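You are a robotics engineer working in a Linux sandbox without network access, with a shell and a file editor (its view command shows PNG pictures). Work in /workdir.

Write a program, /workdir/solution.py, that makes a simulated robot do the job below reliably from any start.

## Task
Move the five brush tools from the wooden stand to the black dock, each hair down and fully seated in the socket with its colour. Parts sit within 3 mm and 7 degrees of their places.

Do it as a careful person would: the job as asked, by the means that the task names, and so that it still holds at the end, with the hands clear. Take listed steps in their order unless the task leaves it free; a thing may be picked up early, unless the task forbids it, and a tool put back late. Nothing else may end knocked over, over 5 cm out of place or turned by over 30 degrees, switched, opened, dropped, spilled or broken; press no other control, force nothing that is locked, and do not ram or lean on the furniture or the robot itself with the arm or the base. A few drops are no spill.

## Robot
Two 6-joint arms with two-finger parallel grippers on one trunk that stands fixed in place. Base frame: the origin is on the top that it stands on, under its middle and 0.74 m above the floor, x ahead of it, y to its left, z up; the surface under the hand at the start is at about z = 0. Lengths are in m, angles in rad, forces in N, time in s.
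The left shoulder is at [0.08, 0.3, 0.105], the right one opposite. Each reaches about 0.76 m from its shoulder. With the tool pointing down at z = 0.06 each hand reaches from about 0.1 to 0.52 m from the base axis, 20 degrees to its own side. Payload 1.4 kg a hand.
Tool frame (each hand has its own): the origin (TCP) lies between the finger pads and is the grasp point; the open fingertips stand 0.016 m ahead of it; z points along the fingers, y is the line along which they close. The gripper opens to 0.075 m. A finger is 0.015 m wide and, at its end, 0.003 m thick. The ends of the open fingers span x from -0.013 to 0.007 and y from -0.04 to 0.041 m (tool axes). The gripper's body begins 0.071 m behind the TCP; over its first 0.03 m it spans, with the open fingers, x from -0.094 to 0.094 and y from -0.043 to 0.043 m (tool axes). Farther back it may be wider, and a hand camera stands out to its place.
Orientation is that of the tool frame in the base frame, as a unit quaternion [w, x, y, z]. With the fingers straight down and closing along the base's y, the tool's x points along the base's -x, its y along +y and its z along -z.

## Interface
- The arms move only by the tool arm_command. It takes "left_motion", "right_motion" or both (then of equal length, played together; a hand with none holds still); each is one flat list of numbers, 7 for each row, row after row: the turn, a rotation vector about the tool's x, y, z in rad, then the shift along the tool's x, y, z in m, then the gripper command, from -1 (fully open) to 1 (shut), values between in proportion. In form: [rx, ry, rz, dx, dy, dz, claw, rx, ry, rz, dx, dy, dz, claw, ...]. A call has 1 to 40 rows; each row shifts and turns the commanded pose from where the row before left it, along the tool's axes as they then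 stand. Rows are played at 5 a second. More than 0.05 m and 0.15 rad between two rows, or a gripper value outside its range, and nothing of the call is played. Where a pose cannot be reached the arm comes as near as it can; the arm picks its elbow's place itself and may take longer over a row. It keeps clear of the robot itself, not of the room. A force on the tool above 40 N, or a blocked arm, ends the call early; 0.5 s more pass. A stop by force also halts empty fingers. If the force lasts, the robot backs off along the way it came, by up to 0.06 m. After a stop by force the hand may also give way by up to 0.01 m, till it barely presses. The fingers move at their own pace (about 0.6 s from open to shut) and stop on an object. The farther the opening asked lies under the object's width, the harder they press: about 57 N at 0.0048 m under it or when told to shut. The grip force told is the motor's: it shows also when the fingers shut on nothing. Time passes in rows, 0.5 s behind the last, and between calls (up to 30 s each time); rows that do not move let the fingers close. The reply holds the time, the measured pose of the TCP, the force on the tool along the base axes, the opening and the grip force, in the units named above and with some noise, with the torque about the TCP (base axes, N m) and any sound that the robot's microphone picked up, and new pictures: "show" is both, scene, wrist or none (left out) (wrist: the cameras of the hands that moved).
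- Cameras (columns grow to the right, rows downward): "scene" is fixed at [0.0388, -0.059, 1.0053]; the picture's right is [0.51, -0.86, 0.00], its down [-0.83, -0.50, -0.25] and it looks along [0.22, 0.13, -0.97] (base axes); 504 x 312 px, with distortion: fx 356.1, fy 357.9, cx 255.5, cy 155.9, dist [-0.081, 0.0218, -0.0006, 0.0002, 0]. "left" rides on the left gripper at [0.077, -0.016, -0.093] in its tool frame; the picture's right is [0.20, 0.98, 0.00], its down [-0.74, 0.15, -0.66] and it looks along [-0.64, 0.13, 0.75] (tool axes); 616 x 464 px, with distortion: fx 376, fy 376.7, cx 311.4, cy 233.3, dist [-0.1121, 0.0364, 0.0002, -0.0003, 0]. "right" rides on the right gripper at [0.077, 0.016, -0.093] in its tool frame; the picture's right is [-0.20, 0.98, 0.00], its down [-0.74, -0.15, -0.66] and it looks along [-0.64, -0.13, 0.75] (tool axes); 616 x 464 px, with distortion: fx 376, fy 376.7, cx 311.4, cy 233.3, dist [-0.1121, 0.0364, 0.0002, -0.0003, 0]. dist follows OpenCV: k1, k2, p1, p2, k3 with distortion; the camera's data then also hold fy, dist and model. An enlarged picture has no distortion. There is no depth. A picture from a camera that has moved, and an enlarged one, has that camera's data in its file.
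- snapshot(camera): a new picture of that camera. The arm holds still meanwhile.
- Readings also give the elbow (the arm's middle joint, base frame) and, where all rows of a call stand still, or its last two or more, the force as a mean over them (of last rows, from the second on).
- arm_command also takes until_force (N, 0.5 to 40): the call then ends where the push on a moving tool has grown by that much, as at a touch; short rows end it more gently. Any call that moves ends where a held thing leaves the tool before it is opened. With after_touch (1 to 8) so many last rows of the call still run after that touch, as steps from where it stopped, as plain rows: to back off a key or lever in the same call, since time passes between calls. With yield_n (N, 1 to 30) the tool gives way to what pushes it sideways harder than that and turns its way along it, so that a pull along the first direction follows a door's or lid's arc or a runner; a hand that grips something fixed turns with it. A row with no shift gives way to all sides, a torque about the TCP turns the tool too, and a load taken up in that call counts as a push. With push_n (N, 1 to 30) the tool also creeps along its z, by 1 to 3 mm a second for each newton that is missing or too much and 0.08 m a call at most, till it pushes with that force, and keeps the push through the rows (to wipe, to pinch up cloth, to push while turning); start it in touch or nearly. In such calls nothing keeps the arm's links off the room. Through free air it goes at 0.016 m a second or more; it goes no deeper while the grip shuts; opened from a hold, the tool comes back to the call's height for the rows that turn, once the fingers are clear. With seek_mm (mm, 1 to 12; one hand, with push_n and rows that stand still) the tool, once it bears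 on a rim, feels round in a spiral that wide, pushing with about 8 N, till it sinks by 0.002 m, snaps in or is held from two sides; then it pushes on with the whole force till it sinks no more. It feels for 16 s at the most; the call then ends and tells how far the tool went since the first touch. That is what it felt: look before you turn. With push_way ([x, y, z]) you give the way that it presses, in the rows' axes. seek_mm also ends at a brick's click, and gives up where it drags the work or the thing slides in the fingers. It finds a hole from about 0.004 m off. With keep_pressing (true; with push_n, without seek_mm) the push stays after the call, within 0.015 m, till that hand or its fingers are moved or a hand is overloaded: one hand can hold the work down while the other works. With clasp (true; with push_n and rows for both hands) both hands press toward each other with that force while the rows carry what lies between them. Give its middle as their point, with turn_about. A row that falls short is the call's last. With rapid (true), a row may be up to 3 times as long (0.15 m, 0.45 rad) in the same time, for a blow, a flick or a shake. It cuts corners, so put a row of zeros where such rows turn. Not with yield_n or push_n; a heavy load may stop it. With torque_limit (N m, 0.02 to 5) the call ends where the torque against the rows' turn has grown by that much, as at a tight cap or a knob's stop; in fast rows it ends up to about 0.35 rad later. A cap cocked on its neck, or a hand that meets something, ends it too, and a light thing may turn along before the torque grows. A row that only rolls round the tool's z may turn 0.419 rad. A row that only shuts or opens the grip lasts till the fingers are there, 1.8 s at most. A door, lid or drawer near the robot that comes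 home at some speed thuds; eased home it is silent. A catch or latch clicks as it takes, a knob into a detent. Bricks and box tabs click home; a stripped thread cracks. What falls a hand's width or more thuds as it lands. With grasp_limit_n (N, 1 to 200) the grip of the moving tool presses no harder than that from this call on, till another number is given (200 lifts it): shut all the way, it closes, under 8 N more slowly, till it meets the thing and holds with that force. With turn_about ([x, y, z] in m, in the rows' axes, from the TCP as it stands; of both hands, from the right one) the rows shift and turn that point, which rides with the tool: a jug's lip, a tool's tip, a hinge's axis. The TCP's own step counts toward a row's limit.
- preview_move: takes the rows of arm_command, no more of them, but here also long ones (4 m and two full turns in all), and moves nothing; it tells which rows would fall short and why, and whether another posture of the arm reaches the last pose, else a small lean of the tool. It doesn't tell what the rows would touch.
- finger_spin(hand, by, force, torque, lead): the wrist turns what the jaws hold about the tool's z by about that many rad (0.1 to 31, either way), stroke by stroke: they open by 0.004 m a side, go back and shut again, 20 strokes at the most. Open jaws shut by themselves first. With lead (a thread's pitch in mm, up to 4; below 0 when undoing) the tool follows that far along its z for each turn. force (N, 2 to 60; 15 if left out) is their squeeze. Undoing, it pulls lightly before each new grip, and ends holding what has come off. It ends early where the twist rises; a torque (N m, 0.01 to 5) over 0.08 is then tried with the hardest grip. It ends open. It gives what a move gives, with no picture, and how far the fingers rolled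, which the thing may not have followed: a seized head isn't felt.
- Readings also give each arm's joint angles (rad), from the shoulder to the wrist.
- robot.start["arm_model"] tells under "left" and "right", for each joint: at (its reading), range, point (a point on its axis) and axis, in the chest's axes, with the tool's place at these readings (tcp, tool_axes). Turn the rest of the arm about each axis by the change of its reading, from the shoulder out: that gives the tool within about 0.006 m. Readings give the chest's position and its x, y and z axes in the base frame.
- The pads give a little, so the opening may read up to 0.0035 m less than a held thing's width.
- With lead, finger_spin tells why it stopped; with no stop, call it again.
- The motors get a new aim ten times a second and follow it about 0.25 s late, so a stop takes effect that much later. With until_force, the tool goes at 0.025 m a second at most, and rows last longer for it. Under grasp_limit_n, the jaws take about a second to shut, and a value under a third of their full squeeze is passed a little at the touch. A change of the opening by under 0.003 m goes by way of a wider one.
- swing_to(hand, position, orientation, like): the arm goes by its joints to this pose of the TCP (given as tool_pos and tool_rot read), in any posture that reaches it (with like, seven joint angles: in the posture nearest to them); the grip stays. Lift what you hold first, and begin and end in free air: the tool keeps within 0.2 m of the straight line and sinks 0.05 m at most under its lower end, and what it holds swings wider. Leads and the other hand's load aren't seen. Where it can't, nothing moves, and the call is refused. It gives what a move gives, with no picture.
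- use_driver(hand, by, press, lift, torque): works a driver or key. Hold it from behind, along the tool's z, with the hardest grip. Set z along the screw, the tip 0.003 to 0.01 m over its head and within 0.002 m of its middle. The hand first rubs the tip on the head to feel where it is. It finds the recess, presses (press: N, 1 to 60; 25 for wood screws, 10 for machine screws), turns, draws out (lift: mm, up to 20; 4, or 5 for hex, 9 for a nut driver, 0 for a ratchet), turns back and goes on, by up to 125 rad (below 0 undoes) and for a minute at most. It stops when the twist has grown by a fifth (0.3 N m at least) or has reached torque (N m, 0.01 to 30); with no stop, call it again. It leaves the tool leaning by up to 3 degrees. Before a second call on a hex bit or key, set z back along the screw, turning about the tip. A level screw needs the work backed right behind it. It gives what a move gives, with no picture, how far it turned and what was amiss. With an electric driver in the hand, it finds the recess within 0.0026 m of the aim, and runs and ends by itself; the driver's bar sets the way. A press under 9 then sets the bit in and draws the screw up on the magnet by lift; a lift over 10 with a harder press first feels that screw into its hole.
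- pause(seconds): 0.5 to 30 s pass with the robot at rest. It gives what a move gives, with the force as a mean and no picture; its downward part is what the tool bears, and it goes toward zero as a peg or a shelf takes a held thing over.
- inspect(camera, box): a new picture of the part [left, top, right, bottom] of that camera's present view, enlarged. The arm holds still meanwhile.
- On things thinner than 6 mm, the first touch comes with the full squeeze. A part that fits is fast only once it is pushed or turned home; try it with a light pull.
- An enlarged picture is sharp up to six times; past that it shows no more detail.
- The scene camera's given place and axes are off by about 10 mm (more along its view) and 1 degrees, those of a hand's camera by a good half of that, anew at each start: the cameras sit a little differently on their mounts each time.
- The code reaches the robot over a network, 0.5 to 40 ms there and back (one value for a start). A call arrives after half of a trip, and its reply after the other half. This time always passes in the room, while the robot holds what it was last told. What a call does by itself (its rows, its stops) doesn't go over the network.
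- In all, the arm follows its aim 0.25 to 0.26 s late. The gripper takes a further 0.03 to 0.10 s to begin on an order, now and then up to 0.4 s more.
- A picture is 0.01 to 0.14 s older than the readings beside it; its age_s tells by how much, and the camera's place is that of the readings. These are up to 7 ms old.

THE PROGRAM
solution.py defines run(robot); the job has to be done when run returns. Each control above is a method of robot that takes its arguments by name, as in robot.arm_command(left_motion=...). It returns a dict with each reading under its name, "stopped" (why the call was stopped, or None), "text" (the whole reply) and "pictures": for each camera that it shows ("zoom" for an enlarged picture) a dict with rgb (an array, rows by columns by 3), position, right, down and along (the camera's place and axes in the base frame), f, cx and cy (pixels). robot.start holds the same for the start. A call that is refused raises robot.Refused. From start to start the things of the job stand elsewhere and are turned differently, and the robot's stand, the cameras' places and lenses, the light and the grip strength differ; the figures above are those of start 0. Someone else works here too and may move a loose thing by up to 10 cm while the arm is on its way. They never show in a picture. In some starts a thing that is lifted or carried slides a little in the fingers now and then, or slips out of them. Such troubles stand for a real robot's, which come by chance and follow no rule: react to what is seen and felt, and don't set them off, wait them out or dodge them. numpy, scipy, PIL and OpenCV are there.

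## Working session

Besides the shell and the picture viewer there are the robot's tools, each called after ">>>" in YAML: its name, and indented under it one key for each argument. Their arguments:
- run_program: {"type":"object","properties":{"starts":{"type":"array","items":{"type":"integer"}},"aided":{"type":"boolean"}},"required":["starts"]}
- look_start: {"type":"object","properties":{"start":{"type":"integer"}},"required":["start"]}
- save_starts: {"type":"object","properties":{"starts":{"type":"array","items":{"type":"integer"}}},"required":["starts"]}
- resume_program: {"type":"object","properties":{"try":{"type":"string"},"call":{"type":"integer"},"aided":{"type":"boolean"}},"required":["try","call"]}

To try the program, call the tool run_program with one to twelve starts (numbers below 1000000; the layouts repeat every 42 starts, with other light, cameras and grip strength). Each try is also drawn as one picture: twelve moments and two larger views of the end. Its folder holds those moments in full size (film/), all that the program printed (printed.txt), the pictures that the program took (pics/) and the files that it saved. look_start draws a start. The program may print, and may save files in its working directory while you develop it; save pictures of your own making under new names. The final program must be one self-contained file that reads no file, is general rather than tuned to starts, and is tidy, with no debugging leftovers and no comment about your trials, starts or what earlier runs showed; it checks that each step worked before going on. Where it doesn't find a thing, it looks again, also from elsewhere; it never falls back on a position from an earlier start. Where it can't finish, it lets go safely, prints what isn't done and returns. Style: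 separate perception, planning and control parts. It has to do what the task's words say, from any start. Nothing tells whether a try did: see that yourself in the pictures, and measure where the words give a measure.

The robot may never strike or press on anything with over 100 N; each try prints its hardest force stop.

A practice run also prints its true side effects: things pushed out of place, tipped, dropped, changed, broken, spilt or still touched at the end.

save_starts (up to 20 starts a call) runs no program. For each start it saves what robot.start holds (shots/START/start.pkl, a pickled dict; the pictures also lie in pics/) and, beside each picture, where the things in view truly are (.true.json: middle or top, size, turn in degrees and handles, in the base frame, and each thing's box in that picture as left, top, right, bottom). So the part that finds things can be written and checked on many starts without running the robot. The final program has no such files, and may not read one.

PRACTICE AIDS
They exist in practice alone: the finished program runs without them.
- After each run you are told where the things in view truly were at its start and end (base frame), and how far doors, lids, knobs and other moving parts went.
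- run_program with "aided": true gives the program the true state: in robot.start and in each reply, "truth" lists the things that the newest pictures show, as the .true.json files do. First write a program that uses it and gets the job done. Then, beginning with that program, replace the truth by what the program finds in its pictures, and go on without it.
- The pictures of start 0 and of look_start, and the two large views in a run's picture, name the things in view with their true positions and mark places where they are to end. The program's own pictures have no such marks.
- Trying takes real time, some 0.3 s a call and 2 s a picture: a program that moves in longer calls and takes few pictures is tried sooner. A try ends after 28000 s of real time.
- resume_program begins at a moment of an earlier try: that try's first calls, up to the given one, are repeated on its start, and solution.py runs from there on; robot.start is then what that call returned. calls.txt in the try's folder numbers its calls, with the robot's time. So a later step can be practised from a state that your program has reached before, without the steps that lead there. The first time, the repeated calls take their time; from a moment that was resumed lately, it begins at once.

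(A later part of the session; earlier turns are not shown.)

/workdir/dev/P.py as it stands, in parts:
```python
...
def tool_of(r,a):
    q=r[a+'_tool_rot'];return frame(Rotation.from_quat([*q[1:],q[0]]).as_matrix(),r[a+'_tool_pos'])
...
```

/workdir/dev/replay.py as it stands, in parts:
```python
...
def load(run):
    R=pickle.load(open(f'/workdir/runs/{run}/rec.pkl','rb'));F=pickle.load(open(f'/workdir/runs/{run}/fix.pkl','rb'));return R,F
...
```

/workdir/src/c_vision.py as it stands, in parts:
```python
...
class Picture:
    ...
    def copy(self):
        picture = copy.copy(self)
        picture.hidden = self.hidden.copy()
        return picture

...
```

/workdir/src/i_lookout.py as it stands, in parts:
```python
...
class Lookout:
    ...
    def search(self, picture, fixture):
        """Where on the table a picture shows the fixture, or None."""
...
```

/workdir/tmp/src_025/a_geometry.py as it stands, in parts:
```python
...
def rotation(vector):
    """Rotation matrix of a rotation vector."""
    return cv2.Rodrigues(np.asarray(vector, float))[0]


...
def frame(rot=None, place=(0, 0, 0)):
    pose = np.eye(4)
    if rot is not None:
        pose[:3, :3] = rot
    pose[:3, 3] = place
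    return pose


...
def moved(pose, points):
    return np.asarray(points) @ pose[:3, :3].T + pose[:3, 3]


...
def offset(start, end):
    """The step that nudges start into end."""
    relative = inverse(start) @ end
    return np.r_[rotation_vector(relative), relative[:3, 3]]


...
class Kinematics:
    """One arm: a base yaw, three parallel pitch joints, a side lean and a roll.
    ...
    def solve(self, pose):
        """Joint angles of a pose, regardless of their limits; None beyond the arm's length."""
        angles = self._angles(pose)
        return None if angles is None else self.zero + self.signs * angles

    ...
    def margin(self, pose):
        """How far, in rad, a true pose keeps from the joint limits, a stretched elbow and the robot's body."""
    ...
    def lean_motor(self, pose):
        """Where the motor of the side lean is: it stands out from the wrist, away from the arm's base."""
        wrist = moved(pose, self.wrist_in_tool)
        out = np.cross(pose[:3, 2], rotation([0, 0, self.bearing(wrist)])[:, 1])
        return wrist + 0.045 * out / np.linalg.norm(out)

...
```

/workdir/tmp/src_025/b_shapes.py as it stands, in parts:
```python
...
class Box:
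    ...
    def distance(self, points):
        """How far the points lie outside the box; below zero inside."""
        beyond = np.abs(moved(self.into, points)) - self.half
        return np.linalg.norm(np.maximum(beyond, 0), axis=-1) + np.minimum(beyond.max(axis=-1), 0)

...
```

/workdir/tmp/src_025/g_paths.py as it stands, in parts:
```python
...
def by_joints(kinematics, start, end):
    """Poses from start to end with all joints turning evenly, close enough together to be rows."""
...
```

```bash
cd /workdir/dev; cat P.py dbg.py ed.py build.py exp_rescue.py solution_rescue.py solution_dev.py story.sh
```

```text
import glob,pickle,json,sys,time
from scipy.optimize import least_squares
for _f in sorted(glob.glob('/workdir/src/*.py')): exec(compile(open(_f).read(),_f,'exec'))
np.set_printoptions(suppress=True,linewidth=200,precision=2)
def draw(picture,shapes,others=(),scale=2,reach=3,im=None):
    if im is None: im=cv2.resize((picture.rgb[:,:,::-1]**0.8*255).astype(np.uint8),None,fx=scale,fy=scale,interpolation=cv2.INTER_CUBIC)
    for sh in shapes:
        e=expected_edges(picture,sh,others);px=e.pixels
        if not len(px): continue
        d,f=find_edges(picture,e,reach)
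        for p,dd,ff in zip(px,d,f):
            c=(0,255,0) if ff and abs(dd)<1.5 else (0,165,255) if ff else (255,0,255)
            cv2.circle(im,tuple(np.int32(((p+0.5)*scale-0.5)*16)),20,c,-1,cv2.LINE_AA,4)
    return im
def tool_of(r,a):
    q=r[a+'_tool_rot'];return frame(Rotation.from_quat([*q[1:],q[0]]).as_matrix(),r[a+'_tool_pos'])
def fmt(s): return str(np.round(np.r_[np.degrees(s[:3]),np.array(s[3:])*1e3],1))
def sheet(path,ims,cols):
    ims=list(ims)
    while len(ims)%cols: ims.append(np.zeros_like(ims[0]))
    cv2.imwrite(path,np.vstack([np.hstack(ims[r:r+cols]) for r in range(0,len(ims),cols)]))
"""Dev wrapper: runs src with logging to dbg.txt, overlays and a record of all replies."""
import P,traceback,functools,os
from P import *
LOG=[];REC=[];CUR={'n':0,'t':0,'pic':None}
def log(*a): LOG.append('[%d %.0f] '%(CUR['n'],CUR['t'])+' '.join(map(str,a)))
class Proxy:
    def __init__(s,r):
        s.r=r;s.start=dict(r.start);s.Refused=r.Refused;s.start['pictures']=dict(s.start.get('pictures',{}))
        for a in('left','right'):
            if a not in s.start['pictures']: s.start['pictures'][a]=r.snapshot(camera=a)['pictures'][a]
        REC.append(('start',{},s.start))
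    def __getattr__(s,n):
        def f(**k):
            rep=getattr(s.r,n)(**k);CUR['n']+=1;CUR['t']=rep.get('t',CUR['t']);REC.append((n,k,rep))
            if rep.get('stopped'): log('STOPPED',rep['stopped'])
            snd=[l for l in rep.get('text','').split('\n') if 'sound' in l.lower() or 'hear' in l.lower()]
            if snd: log('SOUND',snd)
            return rep
        return f
def wrap(owner,name,after=None,before=None):
    if not hasattr(owner,name): return
    f=getattr(owner,name)
    def g(*a,**k):
        if before: before(*a,**k)
        try: r=f(*a,**k)
        except P.Setback as e:
            if not hasattr(e,'logged'): e.logged=1;log('SETBACK in',name,':',e)
            raise
        if after: after(r,*a,**k)
        return r
    setattr(owner,name,g)
def overlay(p,shape,others):
    if not SAVE: return
    p._im=draw(p,[shape],others,1.0,im=getattr(p,'_im',None));cv2.imwrite('o%03d.jpg'%CUR['n'],p._im)
SAVE=True
def a_fix(r,p,shape,guess,others,*a): log('  fixture %.2f %d'%(r.share,r.count),fmt(offset(guess,r.pose)));p._im=None;overlay(p,shape.placed(r.pose),others);FIX.append((CUR['n'],p.pose,p.hidden.astype(bool),shape,guess,others,tuple(r)))
HELD=[];FIX=[]
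def a_held(r,p,c,tool,guess,others):
    tr=[(x['centre'],x['tilt']) for x in REC[-1][2].get('truth',[]) if x['name'].startswith(c)]
    log('  held',fmt(offset(tool,r@inverse(guess)@tool)),'lean %.1f'%np.degrees(lean_of(r)),tr)
    HELD.append((CUR['n'],c,inverse(tool)@p.pose,tool,inverse(tool)@guess,CUR.get('G')))
wrap(P.Job,'grasp',after=lambda r,job,arm,*a:CUR.update(G=arm.load))
def a_block(r,p,c,guess,others,*a):
    if not CUR.get('quiet'): log('  block',c,'%.2f %d'%(r.share,r.count),fmt(offset(guess,r.pose)))
def b_rb(*a): CUR['quiet']=1
def a_rb(r,*a): CUR['quiet']=0;log('  blocks',{c:(int(i),round(np.degrees(f)%180)) for c,(i,f) in r.items()})
def a_play(r,arm,cmds,**k): log('    play',arm.side[0],len(cmds),'z %.4f'%arm.pose[2,3],'lag',fmt(np.r_[offset(arm.command,arm.read_pose)[:3],arm.read_pose[:3,3]-arm.command[:3,3]]),arm.reading('wrist_force'),arm.opening,k or '')
def a_settle(r,arm,pose,point=(0,0,0),*a,**k): log('  settled',np.round((moved(arm.pose,point)-moved(pose,point))*1e3,1),'%.1f'%np.degrees(gap(arm.pose,pose)[1]))
wrap(P,'locate_fixture',a_fix);wrap(P,'locate_held',a_held);wrap(P,'locate_block',a_block);wrap(P,'read_blocks',a_rb,b_rb)
wrap(P,'locate_mount',lambda r,d,m,o:log('  mount %.2f'%r.share,fmt(offset(m,r.pose))))
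wrap(P,'search_table',lambda r,*a:log('  table %.2f'%r[0],np.round(r[1][:2,3],3).tolist(),'%.0f'%np.degrees(yaw_of(r[1]))))
wrap(P,'read_labels',lambda r,*a:log('  labels',r))
wrap(P.Planner,'next_move',lambda m,*a:log('MOVE',m and (m.colour,m.side,grip_across(m.grip),round(np.degrees(math.acos(-m.grip[2,2]))),m.target.fixture,int(m.target.index))))
wrap(P.Planner,'refuge',lambda m,*a:a[-1]<0 and log('REFUGE',m))
def pz(b): return b is not None and (np.round(b[:3,3],3).tolist(),'axis',np.round(b[:3,2],2).tolist(),'xz %.2f'%b[2,0])
def tr_of(c): return [(x['centre'],x['tilt'],x['yaw']) for x in REC[-1][2].get('truth',[]) if x['name'].startswith(c)]
def a_spot(r,ps):
    if r[0]>0.9 or len(ps)>1: log('  spot',len(ps),'%.2f'%r[0],pz(r[1]))
    if len(ps)>1: p=ps[-1].picture;p._im=None;overlay(p,head_shape(CUR.get('c','red')).placed(r[1]),ps[0].others)
wrap(P,'patches_in',lambda r,p,c,*a:CUR.update(c=c));wrap(P,'fit_brush',a_spot);wrap(P.Lookout,'find_loose',lambda r,L,c:log('FOUND',r,r and pz(L.world.loose[c]),tr_of(c)));wrap(P,'locate_loose',lambda r,p,c,*a:log('  loose',np.round(moved(r.pose,(0,0,-.011)),4).tolist(),tr_of(c)))
wrap(P.Rescue,'take',lambda r,R,b:log('TAKE',r[0],r[1] and (r[1].kind,round(np.degrees(tilt_of(r[1].grip))),'w %.3f cost %.2f'%(r[1].width,R.access(r[0],b,r[1])))))
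wrap(P.Rescue,'clearing',lambda r,*a:log('CLEARING',pz(r)));wrap(P.Rescue,'way_out',lambda r,*a:log('  way out',np.round(r,3).tolist()))
wrap(P.Arm,'play',a_play);wrap(P.Arm,'settle',a_settle)
for n in('travel','aim','follow','take_hold'): wrap(P.Arm,n)
for C in(P.Job,P.Lookout):
  for n in dir(C):
    if n[0]!='_' and n not in('patches','take','take_in','over','missing','obstacles','search','clues','step','read','work','planner') and callable(getattr(C,n)): wrap(C,n,before=functools.partial(lambda n,*a,**k:log(n.upper(),*[x for x in a if isinstance(x,(str,int))]),n))
def run(robot):
    t0=time.time()
    try: P.run(Proxy(robot))
    except BaseException: log(traceback.format_exc());print(traceback.format_exc()[-110:])
    finally:
        open('dbg.txt','w').write('\n'.join(LOG)+'\n')
        for n,k,r in REC:
            for p in r.get('pictures',{}).values(): p['rgb']=np.asarray(p['rgb'],np.uint8)
        pickle.dump(REC,open('rec.pkl','wb'));pickle.dump(HELD,open('held.pkl','wb'));pickle.dump([(*x[:2],np.packbits(x[2]),*x[3:]) for x in FIX],open('fix.pkl','wb'));print('real %.0f s'%(time.time()-t0),'setbacks',sum('SETBACK' in l for l in LOG))
def sub(f,a,b):
    f='/workdir/src/'+f;s=open(f).read();assert s.count(a)==1,(f,a,s.count(a));open(f,'w').write(s.replace(a,b))
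def between(f,a,b,new):
    f='/workdir/src/'+f;s=open(f).read();i=s.index(a);j=len(s) if b is None else s.index(b,i+1);open(f,'w').write(s[:i]+new+s[j:])
import glob,sys
parts=[open(f).read().strip('\n') for f in sorted(glob.glob('/workdir/src/*.py'))]
open(sys.argv[1] if len(sys.argv)>1 else '/workdir/solution.py','w').write('\n\n\n'.join(parts)+'\n')
"""Practice only: the full job, with each brush let go once somewhere along its first carry."""
import dbg,P
from P import *
DONE=set();thread=P.Job.thread;COUNT=2
def dropping(job,arm,seat):
    w=job.world
    if arm.colour not in DONE and len(DONE)<COUNT:
        DONE.add(arm.colour);rng=np.random.default_rng(int(abs(w.state[24])*1e6))
        if len(DONE)>1 or rng.random()<0.7:
            end=before_seat(arm.kinematics,w.seat_pose(seat),inverse(arm.load),HOVER+0.004,w.boxes(seat.fixture))
            start,arm.correction=arm.pose,np.eye(4);way=air_way(arm.kinematics,start,end,arm.tip,*arm.spheres())
            arm.follow(way[:rng.integers(1,len(way)+1)]);dbg.log('PRACTICE DROP',arm.colour);arm.work_fingers(0.05);arm.work_fingers(0)
    thread(job,arm,seat)
P.Job.thread=dropping
run=dbg.run
import sys
sys.path.insert(0,'/workdir/dev')
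from exp_rescue import run
import sys
sys.path.insert(0,'/workdir/dev')
from dbg import run
#!/bin/bash
# short story of the rescues in runs
for d in "$@"; do echo "== $d"; grep -E "\] (TAKE |CLEAR|REFUGE|SETBACK|PRACTICE|STOPPED|LOOK_AT|Traceback|MOVE)|spot|FOUND" $d/dbg.txt | sed -E "s/Seat\(fixture=//; s/, yaw=.*//; s/np.float64//; s/the force on the tool changed by as much as was asked/force/; s/; the commanded pose.*//; s/stopped in //; s/PRACTICE //; s/ brush has slipped.*//; s/\[([0-9]+) [0-9]+\]/\1/; s/'axis'.*//; s/([0-9]\.[0-9]{2})[0-9]{3,}/\1/g; s/'//g" | awk '/LOOK_AT/{n++;next} / spot/{next} /SETBACK in play : the [a-z]*$/{next} /SETBACK in follow : row/{next} {if(n)printf "(%d looks) ",n; n=0; printf "%s | ",$0} END{print ""}'; done
```

```bash
cd /workdir/dev; cat loosetest.py rescuetest.py t21.py t24.py
```

```text
from P import *
import P
from multiprocessing import Pool
def cases():
    C=[]
    for f in sorted(glob.glob('/workdir/runs/0[12][65]*/drops.pkl')):
        O=pickle.load(open(f,'rb'));G={}
        for o in O: G.setdefault(o['colour'],[]).append(o)
        for c,L in G.items():
            tr=[o['truth'][0] for o in L if o['truth']]
            if not tr or tr[-1]['tilt']==0: continue
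            L=[o for o in L if not o['truth'] or np.linalg.norm(np.subtract(o['truth'][0]['centre'],tr[-1]['centre']))<0.003]
            C.append((f.split('/')[3],c,tr[-1],L))
    return C
C=cases()
def setup(o,c):
    w=World({});w.state=o['state'];w.seats=o['seats'];w.labels=list(COLOURS);w.found={'stand','dock'}
    return hand_picture(o['data'],o['tool'],o['mount'],o['op']),w,w.boxes('stand')+w.boxes('dock')
def crop(p,c,pose,txt,at=None):
    im=(p.rgb[:,:,::-1]**0.8*255).astype(np.uint8).copy()
    if pose is not None:
        for s_,e_,*_ in head_shape(c).placed(pose).edges(p.eye): cv2.line(im,*[tuple(np.int32(p.project(x))) for x in(s_,e_)],(255,0,255),1)
        cv2.line(im,*[tuple(np.int32(p.project(moved(pose,(0,0,z))))) for z in(-.012,-.0635)],(0,255,255),1)
    u,v=np.clip(np.int32(p.project(pose[:3,3] if at is None else at)),80,p.size-80);im=im[v-80:v+80,u-80:u+80].copy();cv2.putText(im,txt,(2,14),0,.45,(0,0,255),1);return im
def one(k):
    run,c,tr,L=C[k];cen=np.array(tr['centre']);true=[];false=[];t0=time.time();n=0
    for o in L:
        p,w,oth=setup(o,c);ps=patches_in(p,c,w.label_boxes(c),oth);n+=len(ps);S=[(fit_brush([q]),q) for q in ps]
        near=[x for x in S if x[1].miss(cen)<0.04];best=max(near,key=lambda x:x[0][0]) if near else None
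        if best: true.append(best)
        false+=[x for x in S if x is not best]
    for i,x in enumerate(false):
        if x[0][0]>0.98: cv2.imwrite('/workdir/tmp/F%.3f_%d.png'%(x[0][0],k),crop(x[1].picture,c,x[0][1],'%d %s %.2f'%(k,c[0],x[0][0])))
    FJ=[]
    for n_ in():
      for g in itertools.combinations([x[1] for x in false if x[0][0]>0.85],n_):
        if len({id(q.picture) for q in g})==n_:
            X=crossing(g)
            if max(q.miss(X) for q in g)<0.01 and -0.01<X[2]<0.17: FJ.append((round(fit_brush(g)[0],2),n_,k,c[0],np.round(X,2).tolist()))
    out=dict(k=k,c=c,tr=tr,single=[x[0][0] for x in true],false=[x[0][0] for x in false],dt=(time.time()-t0)/max(n,1),views=len(L),joint=None,FJ=FJ)
    if len(true)>1:
        ps=[x[1] for x in true[-3:]];sc,pose=fit_brush(ps);out['joint']=(sc,np.linalg.norm(moved(pose,(0,0,-.011))-cen)*1e3,np.degrees(lean_of(pose))-tr['tilt'],len(ps),(moved(pose,(0,0,-.011))-cen)[2]*1e3,crossing(ps)[2]*1e3-cen[2]*1e3)
        ims=[crop(q.picture,c,pose,'%d %.2f t%d'%(k,sc,tr['tilt'])) for q in ps]
    else: ims=[crop(setup(o,c)[0],c,None,'%d none'%k,cen) for o in L[-3:]]
    cv2.imwrite('/workdir/tmp/L%02d.png'%k,np.hstack(ims+[0*ims[0]]*(3-len(ims))))
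    return out
if __name__=='__main__':
    R=Pool(2).map(one,[int(a) for a in sys.argv[1:]] or range(len(C)),1);pickle.dump(R,open('/workdir/tmp/loose.pkl','wb'))
    for r in R:
        j=r['joint']
        if j and (j[1]>14 or abs(j[2])>8 or j[0]<1 or abs(j[4])>2.5): print(r['k'],r['c'][0],'t%d z%d'%(r['tr']['tilt'],r['tr']['centre'][2]*1e3),r['views'],np.round(r['single'],2),j and np.round(j,2))
    print(sorted([f for r in R for f in r['FJ']])[::-1][:12])
    J=np.array([r['joint'] for r in R if r['joint']]);print(len(R),len(J),'score',np.percentile(J[:,0],[0,10,50]),'dist',np.percentile(J[:,1],[50,90]),'tilt',np.percentile(abs(J[:,2]),[50,90]))
    F=np.sort([f for r in R for f in r['false']])[::-1];print('false',len(F),F[:25],'single',np.percentile([s for r in R for s in r['single']],[0,5,10,25,50]),'dt',np.mean([r['dt'] for r in R]))
from plantest import *
from multiprocessing import Pool
def one(k):
    rng=np.random.default_rng(k);i=k%42;w,d=world_of(i)
    order=rng.permutation(5);n=rng.integers(0,5)
    for j in order[:n]: w.seats[COLOURS[j]]=w.goal(COLOURS[j])
    c=COLOURS[order[n]];del w.seats[c];sol=w.solids()
    while 1:
        x,y=rng.normal((0.28,-0.05),(0.11,0.17));q=rng.integers(4);rot=Rotation.from_euler("zyz",(q*np.pi/2,np.pi/2,rng.uniform(0,6.28))).as_matrix()
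        b=frame(rot,(x,y,BLOCK[q%2]/2));pts=np.vstack([bx.placed(b).corners() for bx in brush_shape(c).boxes])
        if x>0.07 and min(s_.distance(pts).min() for s_ in sol)>0 and leaf_dist(d,pts).min()>0 and min(np.hypot(x-.06,abs(y)-.3),np.hypot(x,y))>0.08: break
    t0=time.time();R=Rescue(Planner(w,MOUNTS,[]),c);t1=time.time();out=[];near=9;ok=False
    for _ in range(3):
        side,h=R.take(b)
        if side is None: out.append('NONE');break
        mid,r=hand_spheres(MOUNTS[side],0.05);near=min(near,*[(leaf_dist(d,moved(backed(b@h.grip,bk),mid))-r).min() for bk in(0,.08)])
        out.append('%s %s t%d c%.1f'%(side[0],h.kind,round(np.degrees(tilt_of(h.grip))),R.access(side,b,h)))
        cost,seat=R.planner.refuge(c,side,h.grip,-0.01)
        if seat: out.append('>%s %.1f'%(seat.fixture,cost));ok=True;break
        b=R.clearing(side,h)
        if b is None: out.append('NOCLEAR');break
        out.append('lay(%.2f,%.2f)'%(*b[:2,3],))
    return k,ok,'(%.2f,%.2f) gap %.3f'%(x,y,min(s_.distance(pts).min() for s_ in sol)),' '.join(out),'leaf %.3f'%near,'%.0f+%.0fs'%(t1-t0,time.time()-t1)
if __name__=='__main__':
    R=Pool(2).map(one,range(int(sys.argv[1]),int(sys.argv[2])),1)
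    for r in R: print(*r)
    print(sum(r[1] for r in R),len(R))
from P import *
np.set_printoptions(precision=3)
import re
for run in sorted(glob.glob('/workdir/runs/0[12][0-9]_*/rec.pkl')):
    if not re.search('runs/(015|02)',run): continue
    R=pickle.load(open(run,'rb'));st=R[0][2]
    K={a:Kinematics(st['arm_model'][a],np.array(st['chest position'])) for a in MOUNTS}
    for n,(name,k,r) in enumerate(R):
        if name!='arm_command': continue
        L=[l for l in r['text'].split('\n') if 'reach' in l or 'meet' in l or 'short' in l]
        if L:
            a='left' if 'left_motion' in k else 'right';T=tool_of(r,a)
            print(run.split('/')[3],n,a[0],len(k[a+'_motion'])//7,'j',K[a].solve(T).round(2),T[:3,3],' / '.join(L).replace('out of reach, approached as far as the arm can','OOR')[:230])
from P import *
np.set_printoptions(precision=3)
run,n=sys.argv[1],int(sys.argv[2])
R=pickle.load(open(f'/workdir/runs/{run}/rec.pkl','rb'));st=R[0][2]
K={a:Kinematics(st['arm_model'][a],np.array(st['chest position'])) for a in MOUNTS}
name,k,r=R[n];a='left' if 'left_motion' in k else 'right';rows=np.array(k[a+'_motion']).reshape(-1,7)
prev=[x for x in R[:n] if x[0]!='snapshot'][-1][2];C=tool_of(prev,a)
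for i,row in enumerate(rows):
    C=nudged(C,row[:6])
    if i%2 or i==len(rows)-1: print(i+1,'tcp',C[:3,3],'cam',moved(C,MOUNTS[a][:3,3]),'wrist',moved(C,K[a].wrist_in_tool),K[a].solve(C).round(2))
C=tool_of(r,a);print('end tcp',C[:3,3],'cam',moved(C,MOUNTS[a][:3,3]),'wrist',moved(C,K[a].wrist_in_tool),r[a+'_wrist_force'])
```

```bash
cd /workdir; export OMP_NUM_THREADS=1 OPENBLAS_NUM_THREADS=1; dev/story.sh runs/026_start31 runs/026_start30 runs/026_start18; cd dev; python t21.py | grep 026_
```

```text
== runs/026_start31
(4 looks) 10 MOVE (white, right, 0, 30, dock, 4) | 20 DROP white | (7 looks) 44 FOUND True ([0.185, -0.005, 0.014],  | 44 TAKE right (deep, -90, w 0.036 cost -0.00) | 53 REFUGE (inf, None) | 53 CLEARING ([0.18, -0.251, 0.014],  | 55 STOPPED row 6 (right hand): force | 58 SETBACK in follow : the arm cannot go that way | (4 looks) 68 FOUND True ([0.178, -0.254, 0.014],  | 68 TAKE right (deep, 50, w 0.036 cost 1.35) | 77 REFUGE (0.50, dock, index=4 | 98 MOVE (blue, left, 0, 25, dock, 0) | 109 DROP blue | (7 looks) 130 FOUND True ([0.331, -0.035, 0.018],  | 130 TAKE left (ferrule, 110, w 0.007 cost 0.77) | 140 REFUGE (inf, None) | 140 CLEARING ([0.18, -0.131, 0.018],  | (3 looks) 153 FOUND True ([0.179, -0.129, 0.018],  | 153 TAKE right (deep, 60, w 0.028 cost 0.13) | 154 SETBACK in follow : the arm cannot go that way | (4 looks) 165 FOUND True ([0.178, -0.132, 0.018],  | 165 TAKE right (deep, 60, w 0.028 cost 1.13) | 166 SETBACK in follow : the arm cannot go that way | (3 looks) 173 FOUND True ([0.181, -0.129, 0.018],  | 173 TAKE left (deep, 110, w 0.028 cost 0.06) | 184 STOPPED row 10 (left hand): the held thing left the tool | (8 looks) 205 FOUND True ([0.179, -0.278, 0.018],  | 205 TAKE right (shallow, 90, w 0.028 cost 0.70) | 217 STOPPED row 1 (right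 hand): the held thing left the tool | (5 looks) 232 MOVE (yellow, left, 0, 35, dock, 1) | 256 MOVE (red, left, 1, 35, dock, 0) | 282 MOVE (green, right, 1, 25, dock, 2) | 307 MOVE None | (4 looks) 317 MOVE None | (3 looks) 324 FOUND True ([0.202, -0.121, 0.014],  | 324 TAKE right (ferrule, -90, w 0.007 cost 0.70) | 333 REFUGE (inf, None) | 333 CLEARING ([0.18, -0.251, 0.014],  | 338 MOVE None | (11 looks) 369 MOVE None | (4 looks) 378 FOUND True ([0.179, -0.255, 0.014],  | 378 TAKE right (deep, 50, w 0.036 cost 2.35) | 389 REFUGE (0.50, dock, index=3 | 394 SETBACK in follow : the arm cannot go that way | 395 REFUGE (1.00, dock, index=3 | 400 SETBACK in follow : the arm cannot go that way | 401 REFUGE (1.20, stand, index=0 | 411 STOPPED row 5 (right hand): force | 432 MOVE (blue, right, 1, 45, dock, 3) | 448 STOPPED row 4 (right hand): the held thing left the tool | (5 looks) 464 MOVE None | (1 looks) 467 MOVE None | 
== runs/026_start30
(4 looks) 10 MOVE (yellow, left, 0, 30, dock, 1) | 20 DROP yellow | (39 looks) 126 FOUND True ([0.397, -0.054, 0.014],  | 126 TAKE left (deep, -70, w 0.036 cost 1.49) | 133 STOPPED row 2 (left hand): force | 133 SETBACK in gather : something is in the hands way | (3 looks) 143 FOUND True ([0.407, -0.053, 0.014],  | 143 TAKE left (deep, 60, w 0.036 cost 3.45) | 155 REFUGE (0.66, dock, index=1 | 161 STOPPED row 4 (left hand): force | 162 REFUGE (1.10, dock, index=1 | 169 STOPPED row 3 (left hand): force | 170 REFUGE (1.31, stand, index=0 | 183 MOVE (green, right, 1, 25, dock, 2) | 194 SETBACK in aim : a pose is out of reach | 194 SETBACK in aim : a pose is out of reach | 194 REFUGE (0.30, dock, index=2 | 195 DROP green | (16 looks) 240 FOUND True ([0.114, -0.12, 0.014],  | 240 TAKE left (deep, 50, w 0.036 cost 0.47) | 250 REFUGE (1.21, stand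, index=2 | 263 MOVE (yellow, left, 0, 30, dock, 1) | 284 MOVE (white, left, 0, 20, dock, 0) | 308 MOVE (green, right, 0, 30, dock, 2) | 333 MOVE (blue, right, 1, 40, dock, 3) | 363 MOVE (white, right, 1, 20, dock, 4) | 383 STOPPED row 4 (right hand): force | 393 MOVE (red, left, 0, 20, dock, 0) | 416 MOVE None | (1 looks) 419 MOVE None | 
== runs/026_start18
(4 looks) 10 MOVE (yellow, right, 0, 30, dock, 1) | 21 DROP yellow | (8 looks) 49 FOUND True ([0.305, -0.045, 0.014],  | 49 TAKE right (shallow, 100, w 0.042 cost 2.71) | 58 REFUGE (inf, None) | 58 CLEARING ([0.214, -0.37, 0.014],  | 60 STOPPED row 6 (right hand): force | (4 looks) 72 FOUND True ([0.211, -0.367, 0.014],  | 72 TAKE right (deep, 60, w 0.036 cost 0.13) | 82 REFUGE (0.67, dock, index=1 | 91 STOPPED row 4 (right hand): force | 100 MOVE (red, right, 1, 20, dock, 0) | 110 DROP red | (8 looks) 134 FOUND True ([0.414, 0.03, 0.014],  | 134 TAKE right (deep, -70, w 0.036 cost 0.66) | 145 REFUGE (inf, None) | 145 CLEARING ([0.18, -0.389, 0.014],  | 148 STOPPED row 6 (right hand): force | (3 looks) 157 FOUND True ([0.18, -0.387, 0.014],  | 157 TAKE right (deep, 50, w 0.036 cost 0.23) | 167 REFUGE (1.00, dock, index=0 | 179 MOVE (green, right, 0, 20, dock, 2) | 206 MOVE (white, right, 0, 20, dock, 4) | 227 MOVE (blue, right, 1, 20, dock, 3) | 239 STOPPED row 16 (right hand): the held thing left the tool | (12 looks) 272 FOUND True ([0.205, -0.265, 0.014],  | 272 TAKE None None | 272 MOVE None | (4 looks) 283 MOVE None | (3 looks) 289 FOUND True ([0.205, -0.267, 0.014],  | 289 TAKE None None | 289 MOVE None | 
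026_start30 176 l 1 j [-0.18  0.28  1.46  1.53  0.61 -1.77] [0.403 0.249 0.175] left hand OOR: row 1 (row 1: joint 4 at its end (1 is at the shoulder); short by 0.003 m and 0.017 rad)
026_start31 58 r 10 j [ 0.53 -0.47  2.52  1.13  1.55 -1.02] [ 0.174 -0.272  0.04 ] right hand OOR: row 2 (row 2: the arm would meet the robot's body; short by 0.007 m and 0.0 rad)
026_start31 89 r 5 j [-0.39 -0.7   2.49  0.67  1.29 -0.29] [ 0.275 -0.353  0.103] right hand OOR: row 5 (row 5: the arm would meet the robot's body; short by 0.004 m and 0.0 rad)
026_start31 154 r 14 j [-0.06 -0.59  2.37  1.45  1.02  1.47] [ 0.171 -0.182  0.14 ] right hand OOR: row 12 (row 12: the arm would meet the robot's body; short by 0.012 m and 0.017 rad)
026_start31 166 r 14 j [-0.1  -0.58  2.39  1.41  1.03  1.4 ] [ 0.176 -0.188  0.133] right hand OOR: row 12 (row 12: the arm would meet the robot's body; short by 0.004 m and 0.0 rad)
026_start31 394 r 4 j [-0.01 -0.88  2.48  0.73  1.54  0.01] [ 0.268 -0.297  0.13 ] right hand OOR: row 3 (row 3: the arm would meet the robot's body; short by 0.005 m and 0.0 rad)
026_start31 400 r 4 j [ 0.   -0.87  2.51  0.68  1.55  0.02] [ 0.273 -0.295  0.122] right hand OOR: row 4 (row 4: the arm would meet the robot's body; short by 0.009 m and 0.0 rad)
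026_start33 84 r 2 j [ 1.03 -0.51  2.58  1.08  1.58 -1.38] [ 0.163 -0.218  0.031] right hand OOR: row 2 (row 2: the arm would meet the robot's body; short by 0.007 m and 0.0 rad)
```

```bash
cd /workdir; grep -h -B1 "  loose " runs/02[456]*/dbg.txt | grep -E "fixture" | awk '{printf "%s ", $4}'; echo; for d in runs/026*; do echo $d; grep -h -B1 "  loose " $d/dbg.txt | grep -E "fixture" | awk '{printf "%s/%s ", $4,$5}'; echo; done
```

```text
0.97 1.00 0.86 0.86 0.77 0.96 0.51 0.39 0.60 0.36 0.61 0.39 0.52 0.45 0.82 0.68 0.99 0.97 0.99 0.99 0.95 0.96 0.93 0.91 0.90 0.78 0.78 0.86 0.64 0.82 0.86 0.86 0.88 0.75 0.77 0.80 0.87 0.91 0.92 0.91 0.84 0.84 0.98 0.89 0.78 0.73 0.97 0.96 0.77 0.88 0.33 0.43 0.36 0.48 0.35 0.63 0.76 0.84 0.81 0.41 0.31 0.45 0.33 0.41 0.31 0.43 0.32 0.47 0.31 0.98 0.97 0.97 0.97 0.98 0.97 0.98 0.98 0.99 0.97 0.52 0.35 0.50 0.33 0.49 0.39 0.46 0.31 0.52 0.35 0.08 0.30 0.87 0.86 0.94 0.95 0.92 0.98 0.59 0.57 0.95 0.98 0.98 0.99 0.98 0.98 0.97 0.98 0.96 0.98 0.95 0.87 0.95 0.85 0.95 0.84 0.89 0.79 0.93 0.98 1.00 0.89 0.79 0.81 1.00 0.88 0.90 0.80 0.76 0.87 0.83 0.84 0.75 0.77 0.84 0.81 0.82 0.83 0.89 0.87 0.86 0.93 0.95 0.91 0.91 0.92 0.87 0.75 0.56 0.52 0.80 0.83 0.94 0.89 0.99 0.89 0.97 0.82 0.80 0.70 0.92 0.97 0.98 0.87 
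runs/026_start18
0.89/25 0.79/19 0.93/47 0.98/66 1.00/47 0.89/58 0.79/36 0.81/47 
runs/026_start30
1.00/45 0.88/53 0.90/48 0.80/60 0.76/40 0.87/58 
runs/026_start31
0.83/41 0.84/51 0.75/37 0.77/51 0.84/26 0.81/24 0.82/43 0.83/57 0.89/43 0.87/57 0.86/23 0.93/43 0.95/49 0.91/62 
runs/026_start32
0.91/31 0.92/45 0.87/42 0.75/47 0.56/31 0.52/38 
runs/026_start33
0.80/44 0.83/56 0.94/32 0.89/47 0.99/45 0.89/56 0.97/49 0.82/50 0.80/44 0.70/48 0.92/49 0.97/67 
runs/026_start5
0.98/42 0.87/46 
```

```bash
cd /workdir/dev; export OMP_NUM_THREADS=1 OPENBLAS_NUM_THREADS=1; cat > t25.py <<'E'
from P import *
np.set_printoptions(precision=3)
import re
OK=[];BAD=[]
for run in sorted(glob.glob('/workdir/runs/0[12][0-9]_*/rec.pkl')):
    if not re.search('runs/(015|02)',run): continue
    R=pickle.load(open(run,'rb'));st=R[0][2]
    K={a:Kinematics(st['arm_model'][a],np.array(st['chest position'])) for a in MOUNTS}
    for n,(name,k,r) in enumerate(R):
        if name!='arm_command': continue
        a='left' if 'left_motion' in k else 'right';T=tool_of(r,a)
        (BAD if "robot's body" in r['text'] else OK).append((run.split('/')[3],n,a,T,K[a].solve(T),K[a].base,moved(T,K[a].wrist_in_tool),K[a].lean_motor(T)))
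pickle.dump((OK,BAD),open('/workdir/tmp/body.pkl','wb'))
print(K['left'].base,K['left'].wrist_in_tool,K['left'].lengths,K['left'].shoulder,K['left'].zero)
def row(x):
    run,n,a,T,j,b,w,m=x;cam=moved(T,MOUNTS[a][:3,3]);back=moved(T,(-0.094,0,-0.086));rr=lambda p:'(%.3f z%.3f)'%(np.hypot(*(p-b)[:2]),p[2])
    return f'{run} {n} {a[0]} j{j.round(2)} tcp{rr(T[:3,3])} wrist{rr(w)} cam{rr(cam)} back{rr(back)}'
for x in BAD: print(row(x))
print()
for x in sorted([x for x in OK if x[4] is not None],key=lambda x:-x[4][2])[:25]: print(row(x))
E
python t25.py
```

```text
[0.06  0.3   0.064] [-0.044 -0.    -0.166] [0.264 0.252 0.074] (np.float64(0.020000249998437525), np.float64(0.105)) [-0.     1.571  0.24   1.331  1.571 -0.   ]
020_start11 46 l j[ 1.3  -0.73  2.72  0.3   1.8   0.23] tcp(0.246 z0.069) wrist(0.148 z0.209) cam(0.137 z0.069) back(0.239 z0.196)
020_start11 98 r j[ 1.98 -0.18  2.03  1.49  2.17 -0.9 ] tcp(0.202 z0.173) wrist(0.210 z0.284) cam(0.165 z0.288) back(0.224 z0.191)
020_start11 100 r j[ 1.98 -0.18  2.03  1.49  2.17 -0.9 ] tcp(0.203 z0.173) wrist(0.210 z0.284) cam(0.165 z0.288) back(0.225 z0.191)
020_start11 101 r j[ 1.93 -0.19  2.01  1.45  2.14 -0.93] tcp(0.209 z0.173) wrist(0.213 z0.289) cam(0.169 z0.286) back(0.231 z0.196)
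020_start11 102 r j[ 1.93 -0.19  2.01  1.45  2.14 -0.93] tcp(0.209 z0.173) wrist(0.213 z0.289) cam(0.169 z0.286) back(0.231 z0.196)
020_start11 103 r j[ 1.93 -0.19  2.01  1.45  2.14 -0.93] tcp(0.209 z0.173) wrist(0.213 z0.289) cam(0.170 z0.286) back(0.231 z0.196)
020_start11 104 r j[ 1.93 -0.19  2.01  1.45  2.14 -0.93] tcp(0.209 z0.173) wrist(0.213 z0.289) cam(0.170 z0.286) back(0.231 z0.196)
020_start11 105 r j[ 1.93 -0.19  2.01  1.45  2.14 -0.93] tcp(0.209 z0.173) wrist(0.213 z0.289) cam(0.170 z0.286) back(0.231 z0.196)
024_start18 217 r j[ 0.37 -0.28  2.31  1.38  1.85 -0.22] tcp(0.105 z0.092) wrist(0.174 z0.232) cam(0.048 z0.199) back(0.200 z0.142)
025_start19 37 r j[ 1.46 -0.4   2.13  0.72  2.04  1.27] tcp(0.315 z0.174) wrist(0.216 z0.312) cam(0.286 z0.206) back(0.271 z0.283)
026_start31 58 r j[ 0.53 -0.47  2.52  1.13  1.55 -1.02] tcp(0.117 z0.040) wrist(0.142 z0.206) cam(0.112 z0.134) back(0.171 z0.126)
026_start31 89 r j[-0.39 -0.7   2.49  0.67  1.29 -0.29] tcp(0.221 z0.103) wrist(0.148 z0.256) cam(0.102 z0.121) back(0.234 z0.230)
026_start31 154 r j[-0.06 -0.59  2.37  1.45  1.02  1.47] tcp(0.162 z0.140) wrist(0.118 z0.258) cam(0.188 z0.259) back(0.115 z0.163)
026_start31 166 r j[-0.1  -0.58  2.39  1.41  1.03  1.4 ] tcp(0.161 z0.133) wrist(0.122 z0.253) cam(0.184 z0.253) back(0.123 z0.158)
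026_start31 394 r j[-0.01 -0.88  2.48  0.73  1.54  0.01] tcp(0.208 z0.130) wrist(0.117 z0.276) cam(0.089 z0.137) back(0.209 z0.257)
026_start31 400 r j[ 0.   -0.87  2.51  0.68  1.55  0.02] tcp(0.213 z0.122) wrist(0.121 z0.267) cam(0.094 z0.129) back(0.214 z0.249)
026_start33 84 r j[ 1.03 -0.51  2.58  1.08  1.58 -1.38] tcp(0.131 z0.031) wrist(0.133 z0.197) cam(0.150 z0.125) back(0.150 z0.116)

024_start11 175 l j[-0.89 -0.32  2.82  0.49  0.87  1.79] tcp(0.217 z0.024) wrist(0.142 z0.121) cam(0.226 z0.145) back(0.145 z0.027)
024_start11 176 l j[-0.89 -0.31  2.82  0.49  0.87  1.8 ] tcp(0.218 z0.024) wrist(0.143 z0.121) cam(0.227 z0.145) back(0.146 z0.027)
024_start11 174 l j[-0.89 -0.31  2.82  0.5   0.87  1.78] tcp(0.217 z0.024) wrist(0.143 z0.121) cam(0.226 z0.145) back(0.146 z0.028)
024_start11 173 l j[-0.89 -0.3   2.81  0.5   0.87  1.78] tcp(0.218 z0.024) wrist(0.145 z0.121) cam(0.227 z0.145) back(0.147 z0.028)
024_start11 171 l j[-1.04 -0.37  2.72  0.79  0.87  1.58] tcp(0.200 z0.049) wrist(0.142 z0.149) cam(0.211 z0.171) back(0.142 z0.055)
024_start18 348 r j[ 0.14 -0.16  2.68  0.76  2.37 -1.39] tcp(0.203 z0.044) wrist(0.158 z0.127) cam(0.184 z0.164) back(0.155 z0.035)
020_start11 44 l j[ 1.35 -0.86  2.68  0.47  1.84  0.26] tcp(0.225 z0.086) wrist(0.127 z0.226) cam(0.118 z0.086) back(0.217 z0.213)
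026_start18 164 r j[ 0.58 -0.09  2.68  0.97  2.17 -0.86] tcp(0.141 z0.025) wrist(0.146 z0.122) cam(0.123 z0.146) back(0.141 z0.029)
024_start18 346 r j[ 0.13 -0.17  2.68  0.75  2.36 -1.41] tcp(0.205 z0.043) wrist(0.160 z0.129) cam(0.186 z0.164) back(0.158 z0.037)
024_start18 347 r j[ 0.14 -0.16  2.68  0.76  2.36 -1.4 ] tcp(0.204 z0.044) wrist(0.159 z0.128) cam(0.185 z0.164) back(0.156 z0.036)
026_start18 165 r j[ 0.58 -0.08  2.68  0.96  2.17 -0.86] tcp(0.141 z0.025) wrist(0.147 z0.122) cam(0.123 z0.146) back(0.142 z0.029)
024_start18 345 r j[ 0.14 -0.16  2.68  0.76  2.36 -1.41] tcp(0.205 z0.044) wrist(0.160 z0.129) cam(0.186 z0.164) back(0.157 z0.037)
024_start18 344 r j[ 0.14 -0.18  2.67  0.77  2.34 -1.4 ] tcp(0.204 z0.044) wrist(0.160 z0.132) cam(0.186 z0.165) back(0.158 z0.040)
026_start18 166 r j[ 0.58 -0.07  2.67  0.97  2.17 -0.86] tcp(0.142 z0.025) wrist(0.149 z0.122) cam(0.124 z0.146) back(0.144 z0.029)
026_start18 98 r j[ 0.47 -0.73  2.66  0.24  1.98  0.27] tcp(0.268 z0.107) wrist(0.155 z0.230) cam(0.164 z0.088) back(0.243 z0.232)
026_start18 96 r j[ 0.47 -0.73  2.66  0.24  1.98  0.27] tcp(0.267 z0.107) wrist(0.155 z0.231) cam(0.164 z0.089) back(0.243 z0.232)
026_start18 97 r j[ 0.47 -0.73  2.66  0.24  1.98  0.27] tcp(0.267 z0.107) wrist(0.156 z0.230) cam(0.164 z0.089) back(0.243 z0.232)
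026_start18 91 r j[ 0.46 -0.74  2.64  0.26  1.99  0.27] tcp(0.268 z0.115) wrist(0.154 z0.237) cam(0.165 z0.095) back(0.242 z0.240)
026_start32 74 l j[-0.9  -0.07  2.63  0.88  0.96  1.03] tcp(0.166 z0.023) wrist(0.163 z0.126) cam(0.179 z0.144) back(0.162 z0.032)
026_start32 72 l j[-0.9  -0.07  2.63  0.88  0.96  1.03] tcp(0.166 z0.022) wrist(0.164 z0.125) cam(0.179 z0.144) back(0.162 z0.031)
026_start32 73 l j[-0.89 -0.07  2.63  0.88  0.96  1.03] tcp(0.166 z0.022) wrist(0.164 z0.125) cam(0.179 z0.144) back(0.162 z0.031)
024_start27 155 l j[ 0.14 -0.05  2.62  0.87  0.92  1.07] tcp(0.175 z0.026) wrist(0.168 z0.124) cam(0.187 z0.148) back(0.166 z0.031)
024_start27 158 l j[ 0.14 -0.04  2.62  0.86  0.92  1.07] tcp(0.176 z0.025) wrist(0.169 z0.123) cam(0.187 z0.147) back(0.166 z0.029)
024_start27 157 l j[ 0.14 -0.03  2.61  0.86  0.92  1.07] tcp(0.177 z0.025) wrist(0.171 z0.122) cam(0.189 z0.146) back(0.168 z0.028)
024_start27 156 l j[ 0.15 -0.03  2.61  0.86  0.92  1.07] tcp(0.177 z0.025) wrist(0.171 z0.122) cam(0.189 z0.146) back(0.168 z0.029)
```

```bash
cd /workdir/dev; cat > exp_body.py <<'E'
"""Practice only: asks preview_move about many poses near the robot's body."""
from P import *
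import P
def run(robot):
    arm=Arm(robot,'right');K=arm.kinematics;rng=np.random.default_rng(0);out=[];t0=time.time();start=arm.read_pose
    while time.time()-t0<420 and len(out)<2500:
        if rng.random()<0.75: r,b=rng.uniform(0.06,0.26),rng.uniform(-1.0,2.0);xy=K.base[:2]+r*np.array([np.cos(b),np.sin(b)])
        else: xy=np.array([rng.uniform(0.0,0.2),rng.uniform(-0.15,0.25)])
        lean=rng.uniform(0,1.1);d=rng.uniform(0,6.28)
        pose=frame(rotation([lean*np.cos(d),lean*np.sin(d),0])@rotation([0,0,rng.uniform(0,6.28)])@np.diag([-1.,1,-1]),(*xy,rng.choice([rng.uniform(0.015,0.05),rng.uniform(0.015,0.22)])))
        j=K.solve(pose)
        if j is None or min((j-K.low).min(),(K.high-j).min())<0.03: continue
        poses=by_joints(K,start,pose)
        if len(poses)>40: continue
        rows=[]
        for a,b in zip([start]+poses,poses): rows+=[*map(float,offset(a,b)),-1.0]
        try: text=robot.preview_move(right_motion=rows)['text']
        except robot.Refused as e: text='REFUSED '+str(e)
        out.append((np.array(poses),text))
    pickle.dump((robot.start['arm_model'],out),open('body.pkl','wb'));print(len(out))
E
cat > ../solution.py <<'E'
import sys
sys.path.insert(0,'/workdir/dev')
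from exp_body import run
E
```

```text
(no output)
```

>>> run_program:
  starts: [0]

```text
start 0: the program ran to its end; ended at 89 s after 2500 calls; force stops 0; side effects: none; picture: runs/027_start0/film.png
truly, at the start (base frame, m): yellow brush tool middle [0.316, 0.3, 0.071], turned -34.0 degrees; blue brush tool middle [0.297, 0.171, 0.071], turned -119.0 degrees; red brush tool middle [0.343, 0.229, 0.071], turned 11.0 degrees; white brush tool middle [0.27, 0.241, 0.071], turned -89.0 degrees; green brush tool middle [0.37, 0.159, 0.071], turned -9.0 degrees; drying stand middle [0.313, 0.217, 0.041], turned -69.0 degrees; leaflet middle [0.581, -0.053, 0.133], turned -95.0 degrees
truly, at the end (base frame, m): yellow brush tool middle [0.316, 0.3, 0.071], turned -34.0 degrees; blue brush tool middle [0.297, 0.171, 0.071], turned -119.0 degrees; red brush tool middle [0.343, 0.229, 0.071], turned 11.0 degrees; white brush tool middle [0.27, 0.241, 0.071], turned -89.0 degrees; green brush tool middle [0.37, 0.159, 0.071], turned -9.0 degrees; drying stand middle [0.313, 0.217, 0.041], turned -69.0 degrees; leaflet middle [0.581, -0.053, 0.133], turned -95.0 degrees
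2500
```

```bash
cd /workdir/dev; export OMP_NUM_THREADS=1 OPENBLAS_NUM_THREADS=1; cat > t26.py <<'E'
from P import *
import re,collections
m,out=pickle.load(open('/workdir/runs/027_start0/body.pkl','rb'))
C=collections.Counter(re.sub(r'[-0-9.]+','N',t)[:150] for p,t in out)
for k,v in C.most_common(8): print(v,repr(k))
for p,t in out:
    if 'body' in t: print(len(p),repr(t));break
n=0
for p,t in out[100:]:
    if 'body' in t:
        print(len(p),repr(t));n+=1
        if n>2: break
E
python t26.py
```

```text
1414 'every row is in reach'
290 "right hand would fall short: row N (row N: the arm would meet the robot's body; short by N m and N rad; no clear posture reaches the last pose from he"
234 "right hand would fall short: row N, N (row N: the arm would meet the robot's body; short by N m and N rad; no clear posture reaches the last pose from"
179 "right hand would fall short: row N, N, N (row N: the arm would meet the robot's body; short by N m and N rad; no clear posture reaches the last pose f"
105 "right hand would fall short: row N, N, N, N (row N: the arm would meet the robot's body; short by N m and N rad; no clear posture reaches the last pos"
60 "right hand would fall short: row N, N, N, N, N (row N: the arm would meet the robot's body; short by N m and N rad; no clear posture reaches the last "
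39 "right hand would fall short: row N, N, N, N, N, N (row N: the arm would meet the robot's body; short by N m and N rad; no clear posture reaches the la"
32 "right hand would fall short: row N, N, N, N, N, N, N (row N: the arm would meet the robot's body; short by N m and N rad; no clear posture reaches the"
18 "right hand would fall short: row 18 (row 18: the arm would meet the robot's body; short by 0.013 m and 0.087 rad; no clear posture reaches the last pose from here; it does with the tool turned by [0.175, 0.436, -0.227] rad about the base axes)"
9 "right hand would fall short: row 9 (row 9: the arm would meet the robot's body; short by 0.007 m and 0.017 rad; no clear posture reaches the last pose from here; it does with the tool turned by [-0.157, 0.192, -0.052] rad about the base axes)"
14 "right hand would fall short: row 14 (row 14: the arm would meet the robot's body; short by 0.025 m and 0.07 rad; no clear posture reaches the last pose from here)"
15 "right hand would fall short: row 14, 15 (row 14: the arm would meet the robot's body; short by 0.011 m and 0.052 rad; no clear posture reaches the last pose from here)"
```

```bash
cd /workdir/dev; export OMP_NUM_THREADS=1 OPENBLAS_NUM_THREADS=1; cat > t26.py <<'E'
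from P import *
import re,collections
from scipy.optimize import minimize
m,out=pickle.load(open('/workdir/runs/027_start0/body.pkl','rb'))
K=Kinematics(m['right'],np.array([0,0,.105]));T=[];Y=[]
for p,t in out:
    if t.startswith('every'): T+=list(p[-3:]);Y+=[0]*len(p[-3:])
    elif 'body' in t:
        rows=[int(x) for x in re.findall(r'\d+',t.split('(')[0])];f=rows[0]-1
        T+=list(p[max(0,f-3):f]);Y+=[0]*len(p[max(0,f-3):f]);T.append(p[f]);Y.append(1)
    else: print(t[:150])
T=np.array(T);Y=np.array(Y);print(len(Y),Y.sum())
J=np.array([K.solve(t) for t in T]);pickle.dump((T,Y,J),open('/workdir/tmp/bodyset.pkl','wb'))
mar=np.array([K.margin(t) for t in T]);print('margin>0.04: bad',(Y[mar>.04]).sum(),'of',(mar>.04).sum())
import matplotlib
E
python t26.py 2>&1 | tail
```

```text
right hand would fall short: row 26, 27 (row 26: the arm would meet the other arm; short by 0.02 m and 0.087 rad; no clear posture reaches the last po
right hand would fall short: row 15, 16, 17 (row 15: the arm would meet the other arm; short by 0.038 m and 0.105 rad; no clear posture reaches the la
right hand would fall short: row 19 (row 19: the arm would meet the other arm; short by 0.007 m and 0.017 rad; no clear posture reaches the last pose 
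right hand would fall short: row 18, 19, 20, 21 (row 18: the arm would meet the other arm; short by 0.018 m and 0.035 rad; another posture of the arm 
8466 1056
margin>0.04: bad 650 of 7082
Traceback (most recent call last):
  File "/workdir/dev/t26.py", line 15, in <module>
    import matplotlib
ModuleNotFoundError: No module named 'matplotlib'
```

```bash
cd /workdir/dev; export OMP_NUM_THREADS=1 OPENBLAS_NUM_THREADS=1; cat > t27.py <<'E'
from P import *
np.set_printoptions(precision=3)
m,out=pickle.load(open('/workdir/runs/027_start0/body.pkl','rb'))
K=Kinematics(m['right'],np.array([0,0,.105]));T,Y,J=pickle.load(open('/workdir/tmp/bodyset.pkl','rb'));Y=Y>0
G=np.array(list(itertools.product(np.arange(-0.1,0.101,0.02),(-0.03,0,0.03),np.arange(-0.22,0.02,0.02))))
W=np.einsum('nij,gj->ngi',T[:,:3,:3],G)+T[:,None,:3,3]
def seg(a,b):
    a=np.broadcast_to(a,(len(T),3))[:,None];b=np.broadcast_to(b,(len(T),3))[:,None];d=b-a
    s=np.clip(((W-a)*d).sum(2)/np.maximum((d*d).sum(2),1e-9),0,1);return np.linalg.norm(W-a-s[...,None]*d,axis=2)
A=(J-K.zero)*K.signs;yaw,rise=A[:,0],-A[:,1];o=np.c_[np.cos(yaw),np.sin(yaw),0*yaw]
sh=np.r_[K.base[:2],0.105]+0.02*o;el=sh+0.264*(o*np.cos(rise)[:,None]+np.outer(np.sin(rise),[0,0,1]))
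F={}
for h in(0.05,0.08,0.105,0.13,0.16): F['base%.2f'%h]=seg(np.r_[K.base[:2],0],np.r_[K.base[:2],h])
F['sh']=seg(sh,sh);F['upper']=seg(sh,el);F['pole']=seg(np.zeros(3),np.array([0,0,1.]))
F['foot']=Box(None,(0.075,0.22,0.09),(0.0625,-0.3,0)).distance(W)
F['foot2']=Box(None,(0.075,0.22,0.04),(0.0625,-0.3,0)).distance(W)
F['bar']=Box(None,(0.04,0.9,0.04),(0.0,0,0)).distance(W)
F['bar6']=Box(None,(0.04,0.9,0.04),(0.06,0,0)).distance(W)
F['lbase']=seg(np.array([.06,.3,0]),np.array([.06,.3,.13]))
left=Y.copy()
for it in range(12):
    best=None
    for k,f in F.items():
        th=np.sort(f[~Y],axis=0)[6];cov=(f[left]<th).sum(0);g=cov.argmax()
        if best is None or cov[g]>best[0]: best=(cov[g],k,g,th[g])
    c,k,g,th=best;left&=~(F[k][:,g]<th);print(c,k,G[g],'%.3f'%th,left.sum())
E
python t27.py 2>&1 | tail -14
```

```text
152 sh [-0.04  0.   -0.06] 0.107 904
107 base0.10 [ 0.1   0.03 -0.08] 0.057 797
54 upper [ 0.1  0.  -0.1] 0.033 743
46 base0.10 [ 0.    0.03 -0.06] 0.094 697
44 foot [-0.02 -0.03 -0.02] 0.023 653
37 upper [-0.02 -0.03 -0.06] 0.082 616
37 pole [-0.06  0.03 -0.1 ] 0.041 579
26 bar [-0.02  0.   -0.1 ] 0.095 553
25 upper [ 0.1   0.03 -0.12] 0.041 528
21 pole [ 0.04  0.   -0.08] 0.053 507
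17 pole [-0.08 -0.03 -0.12] 0.025 490
17 pole [-0.02  0.03 -0.04] 0.058 473
```

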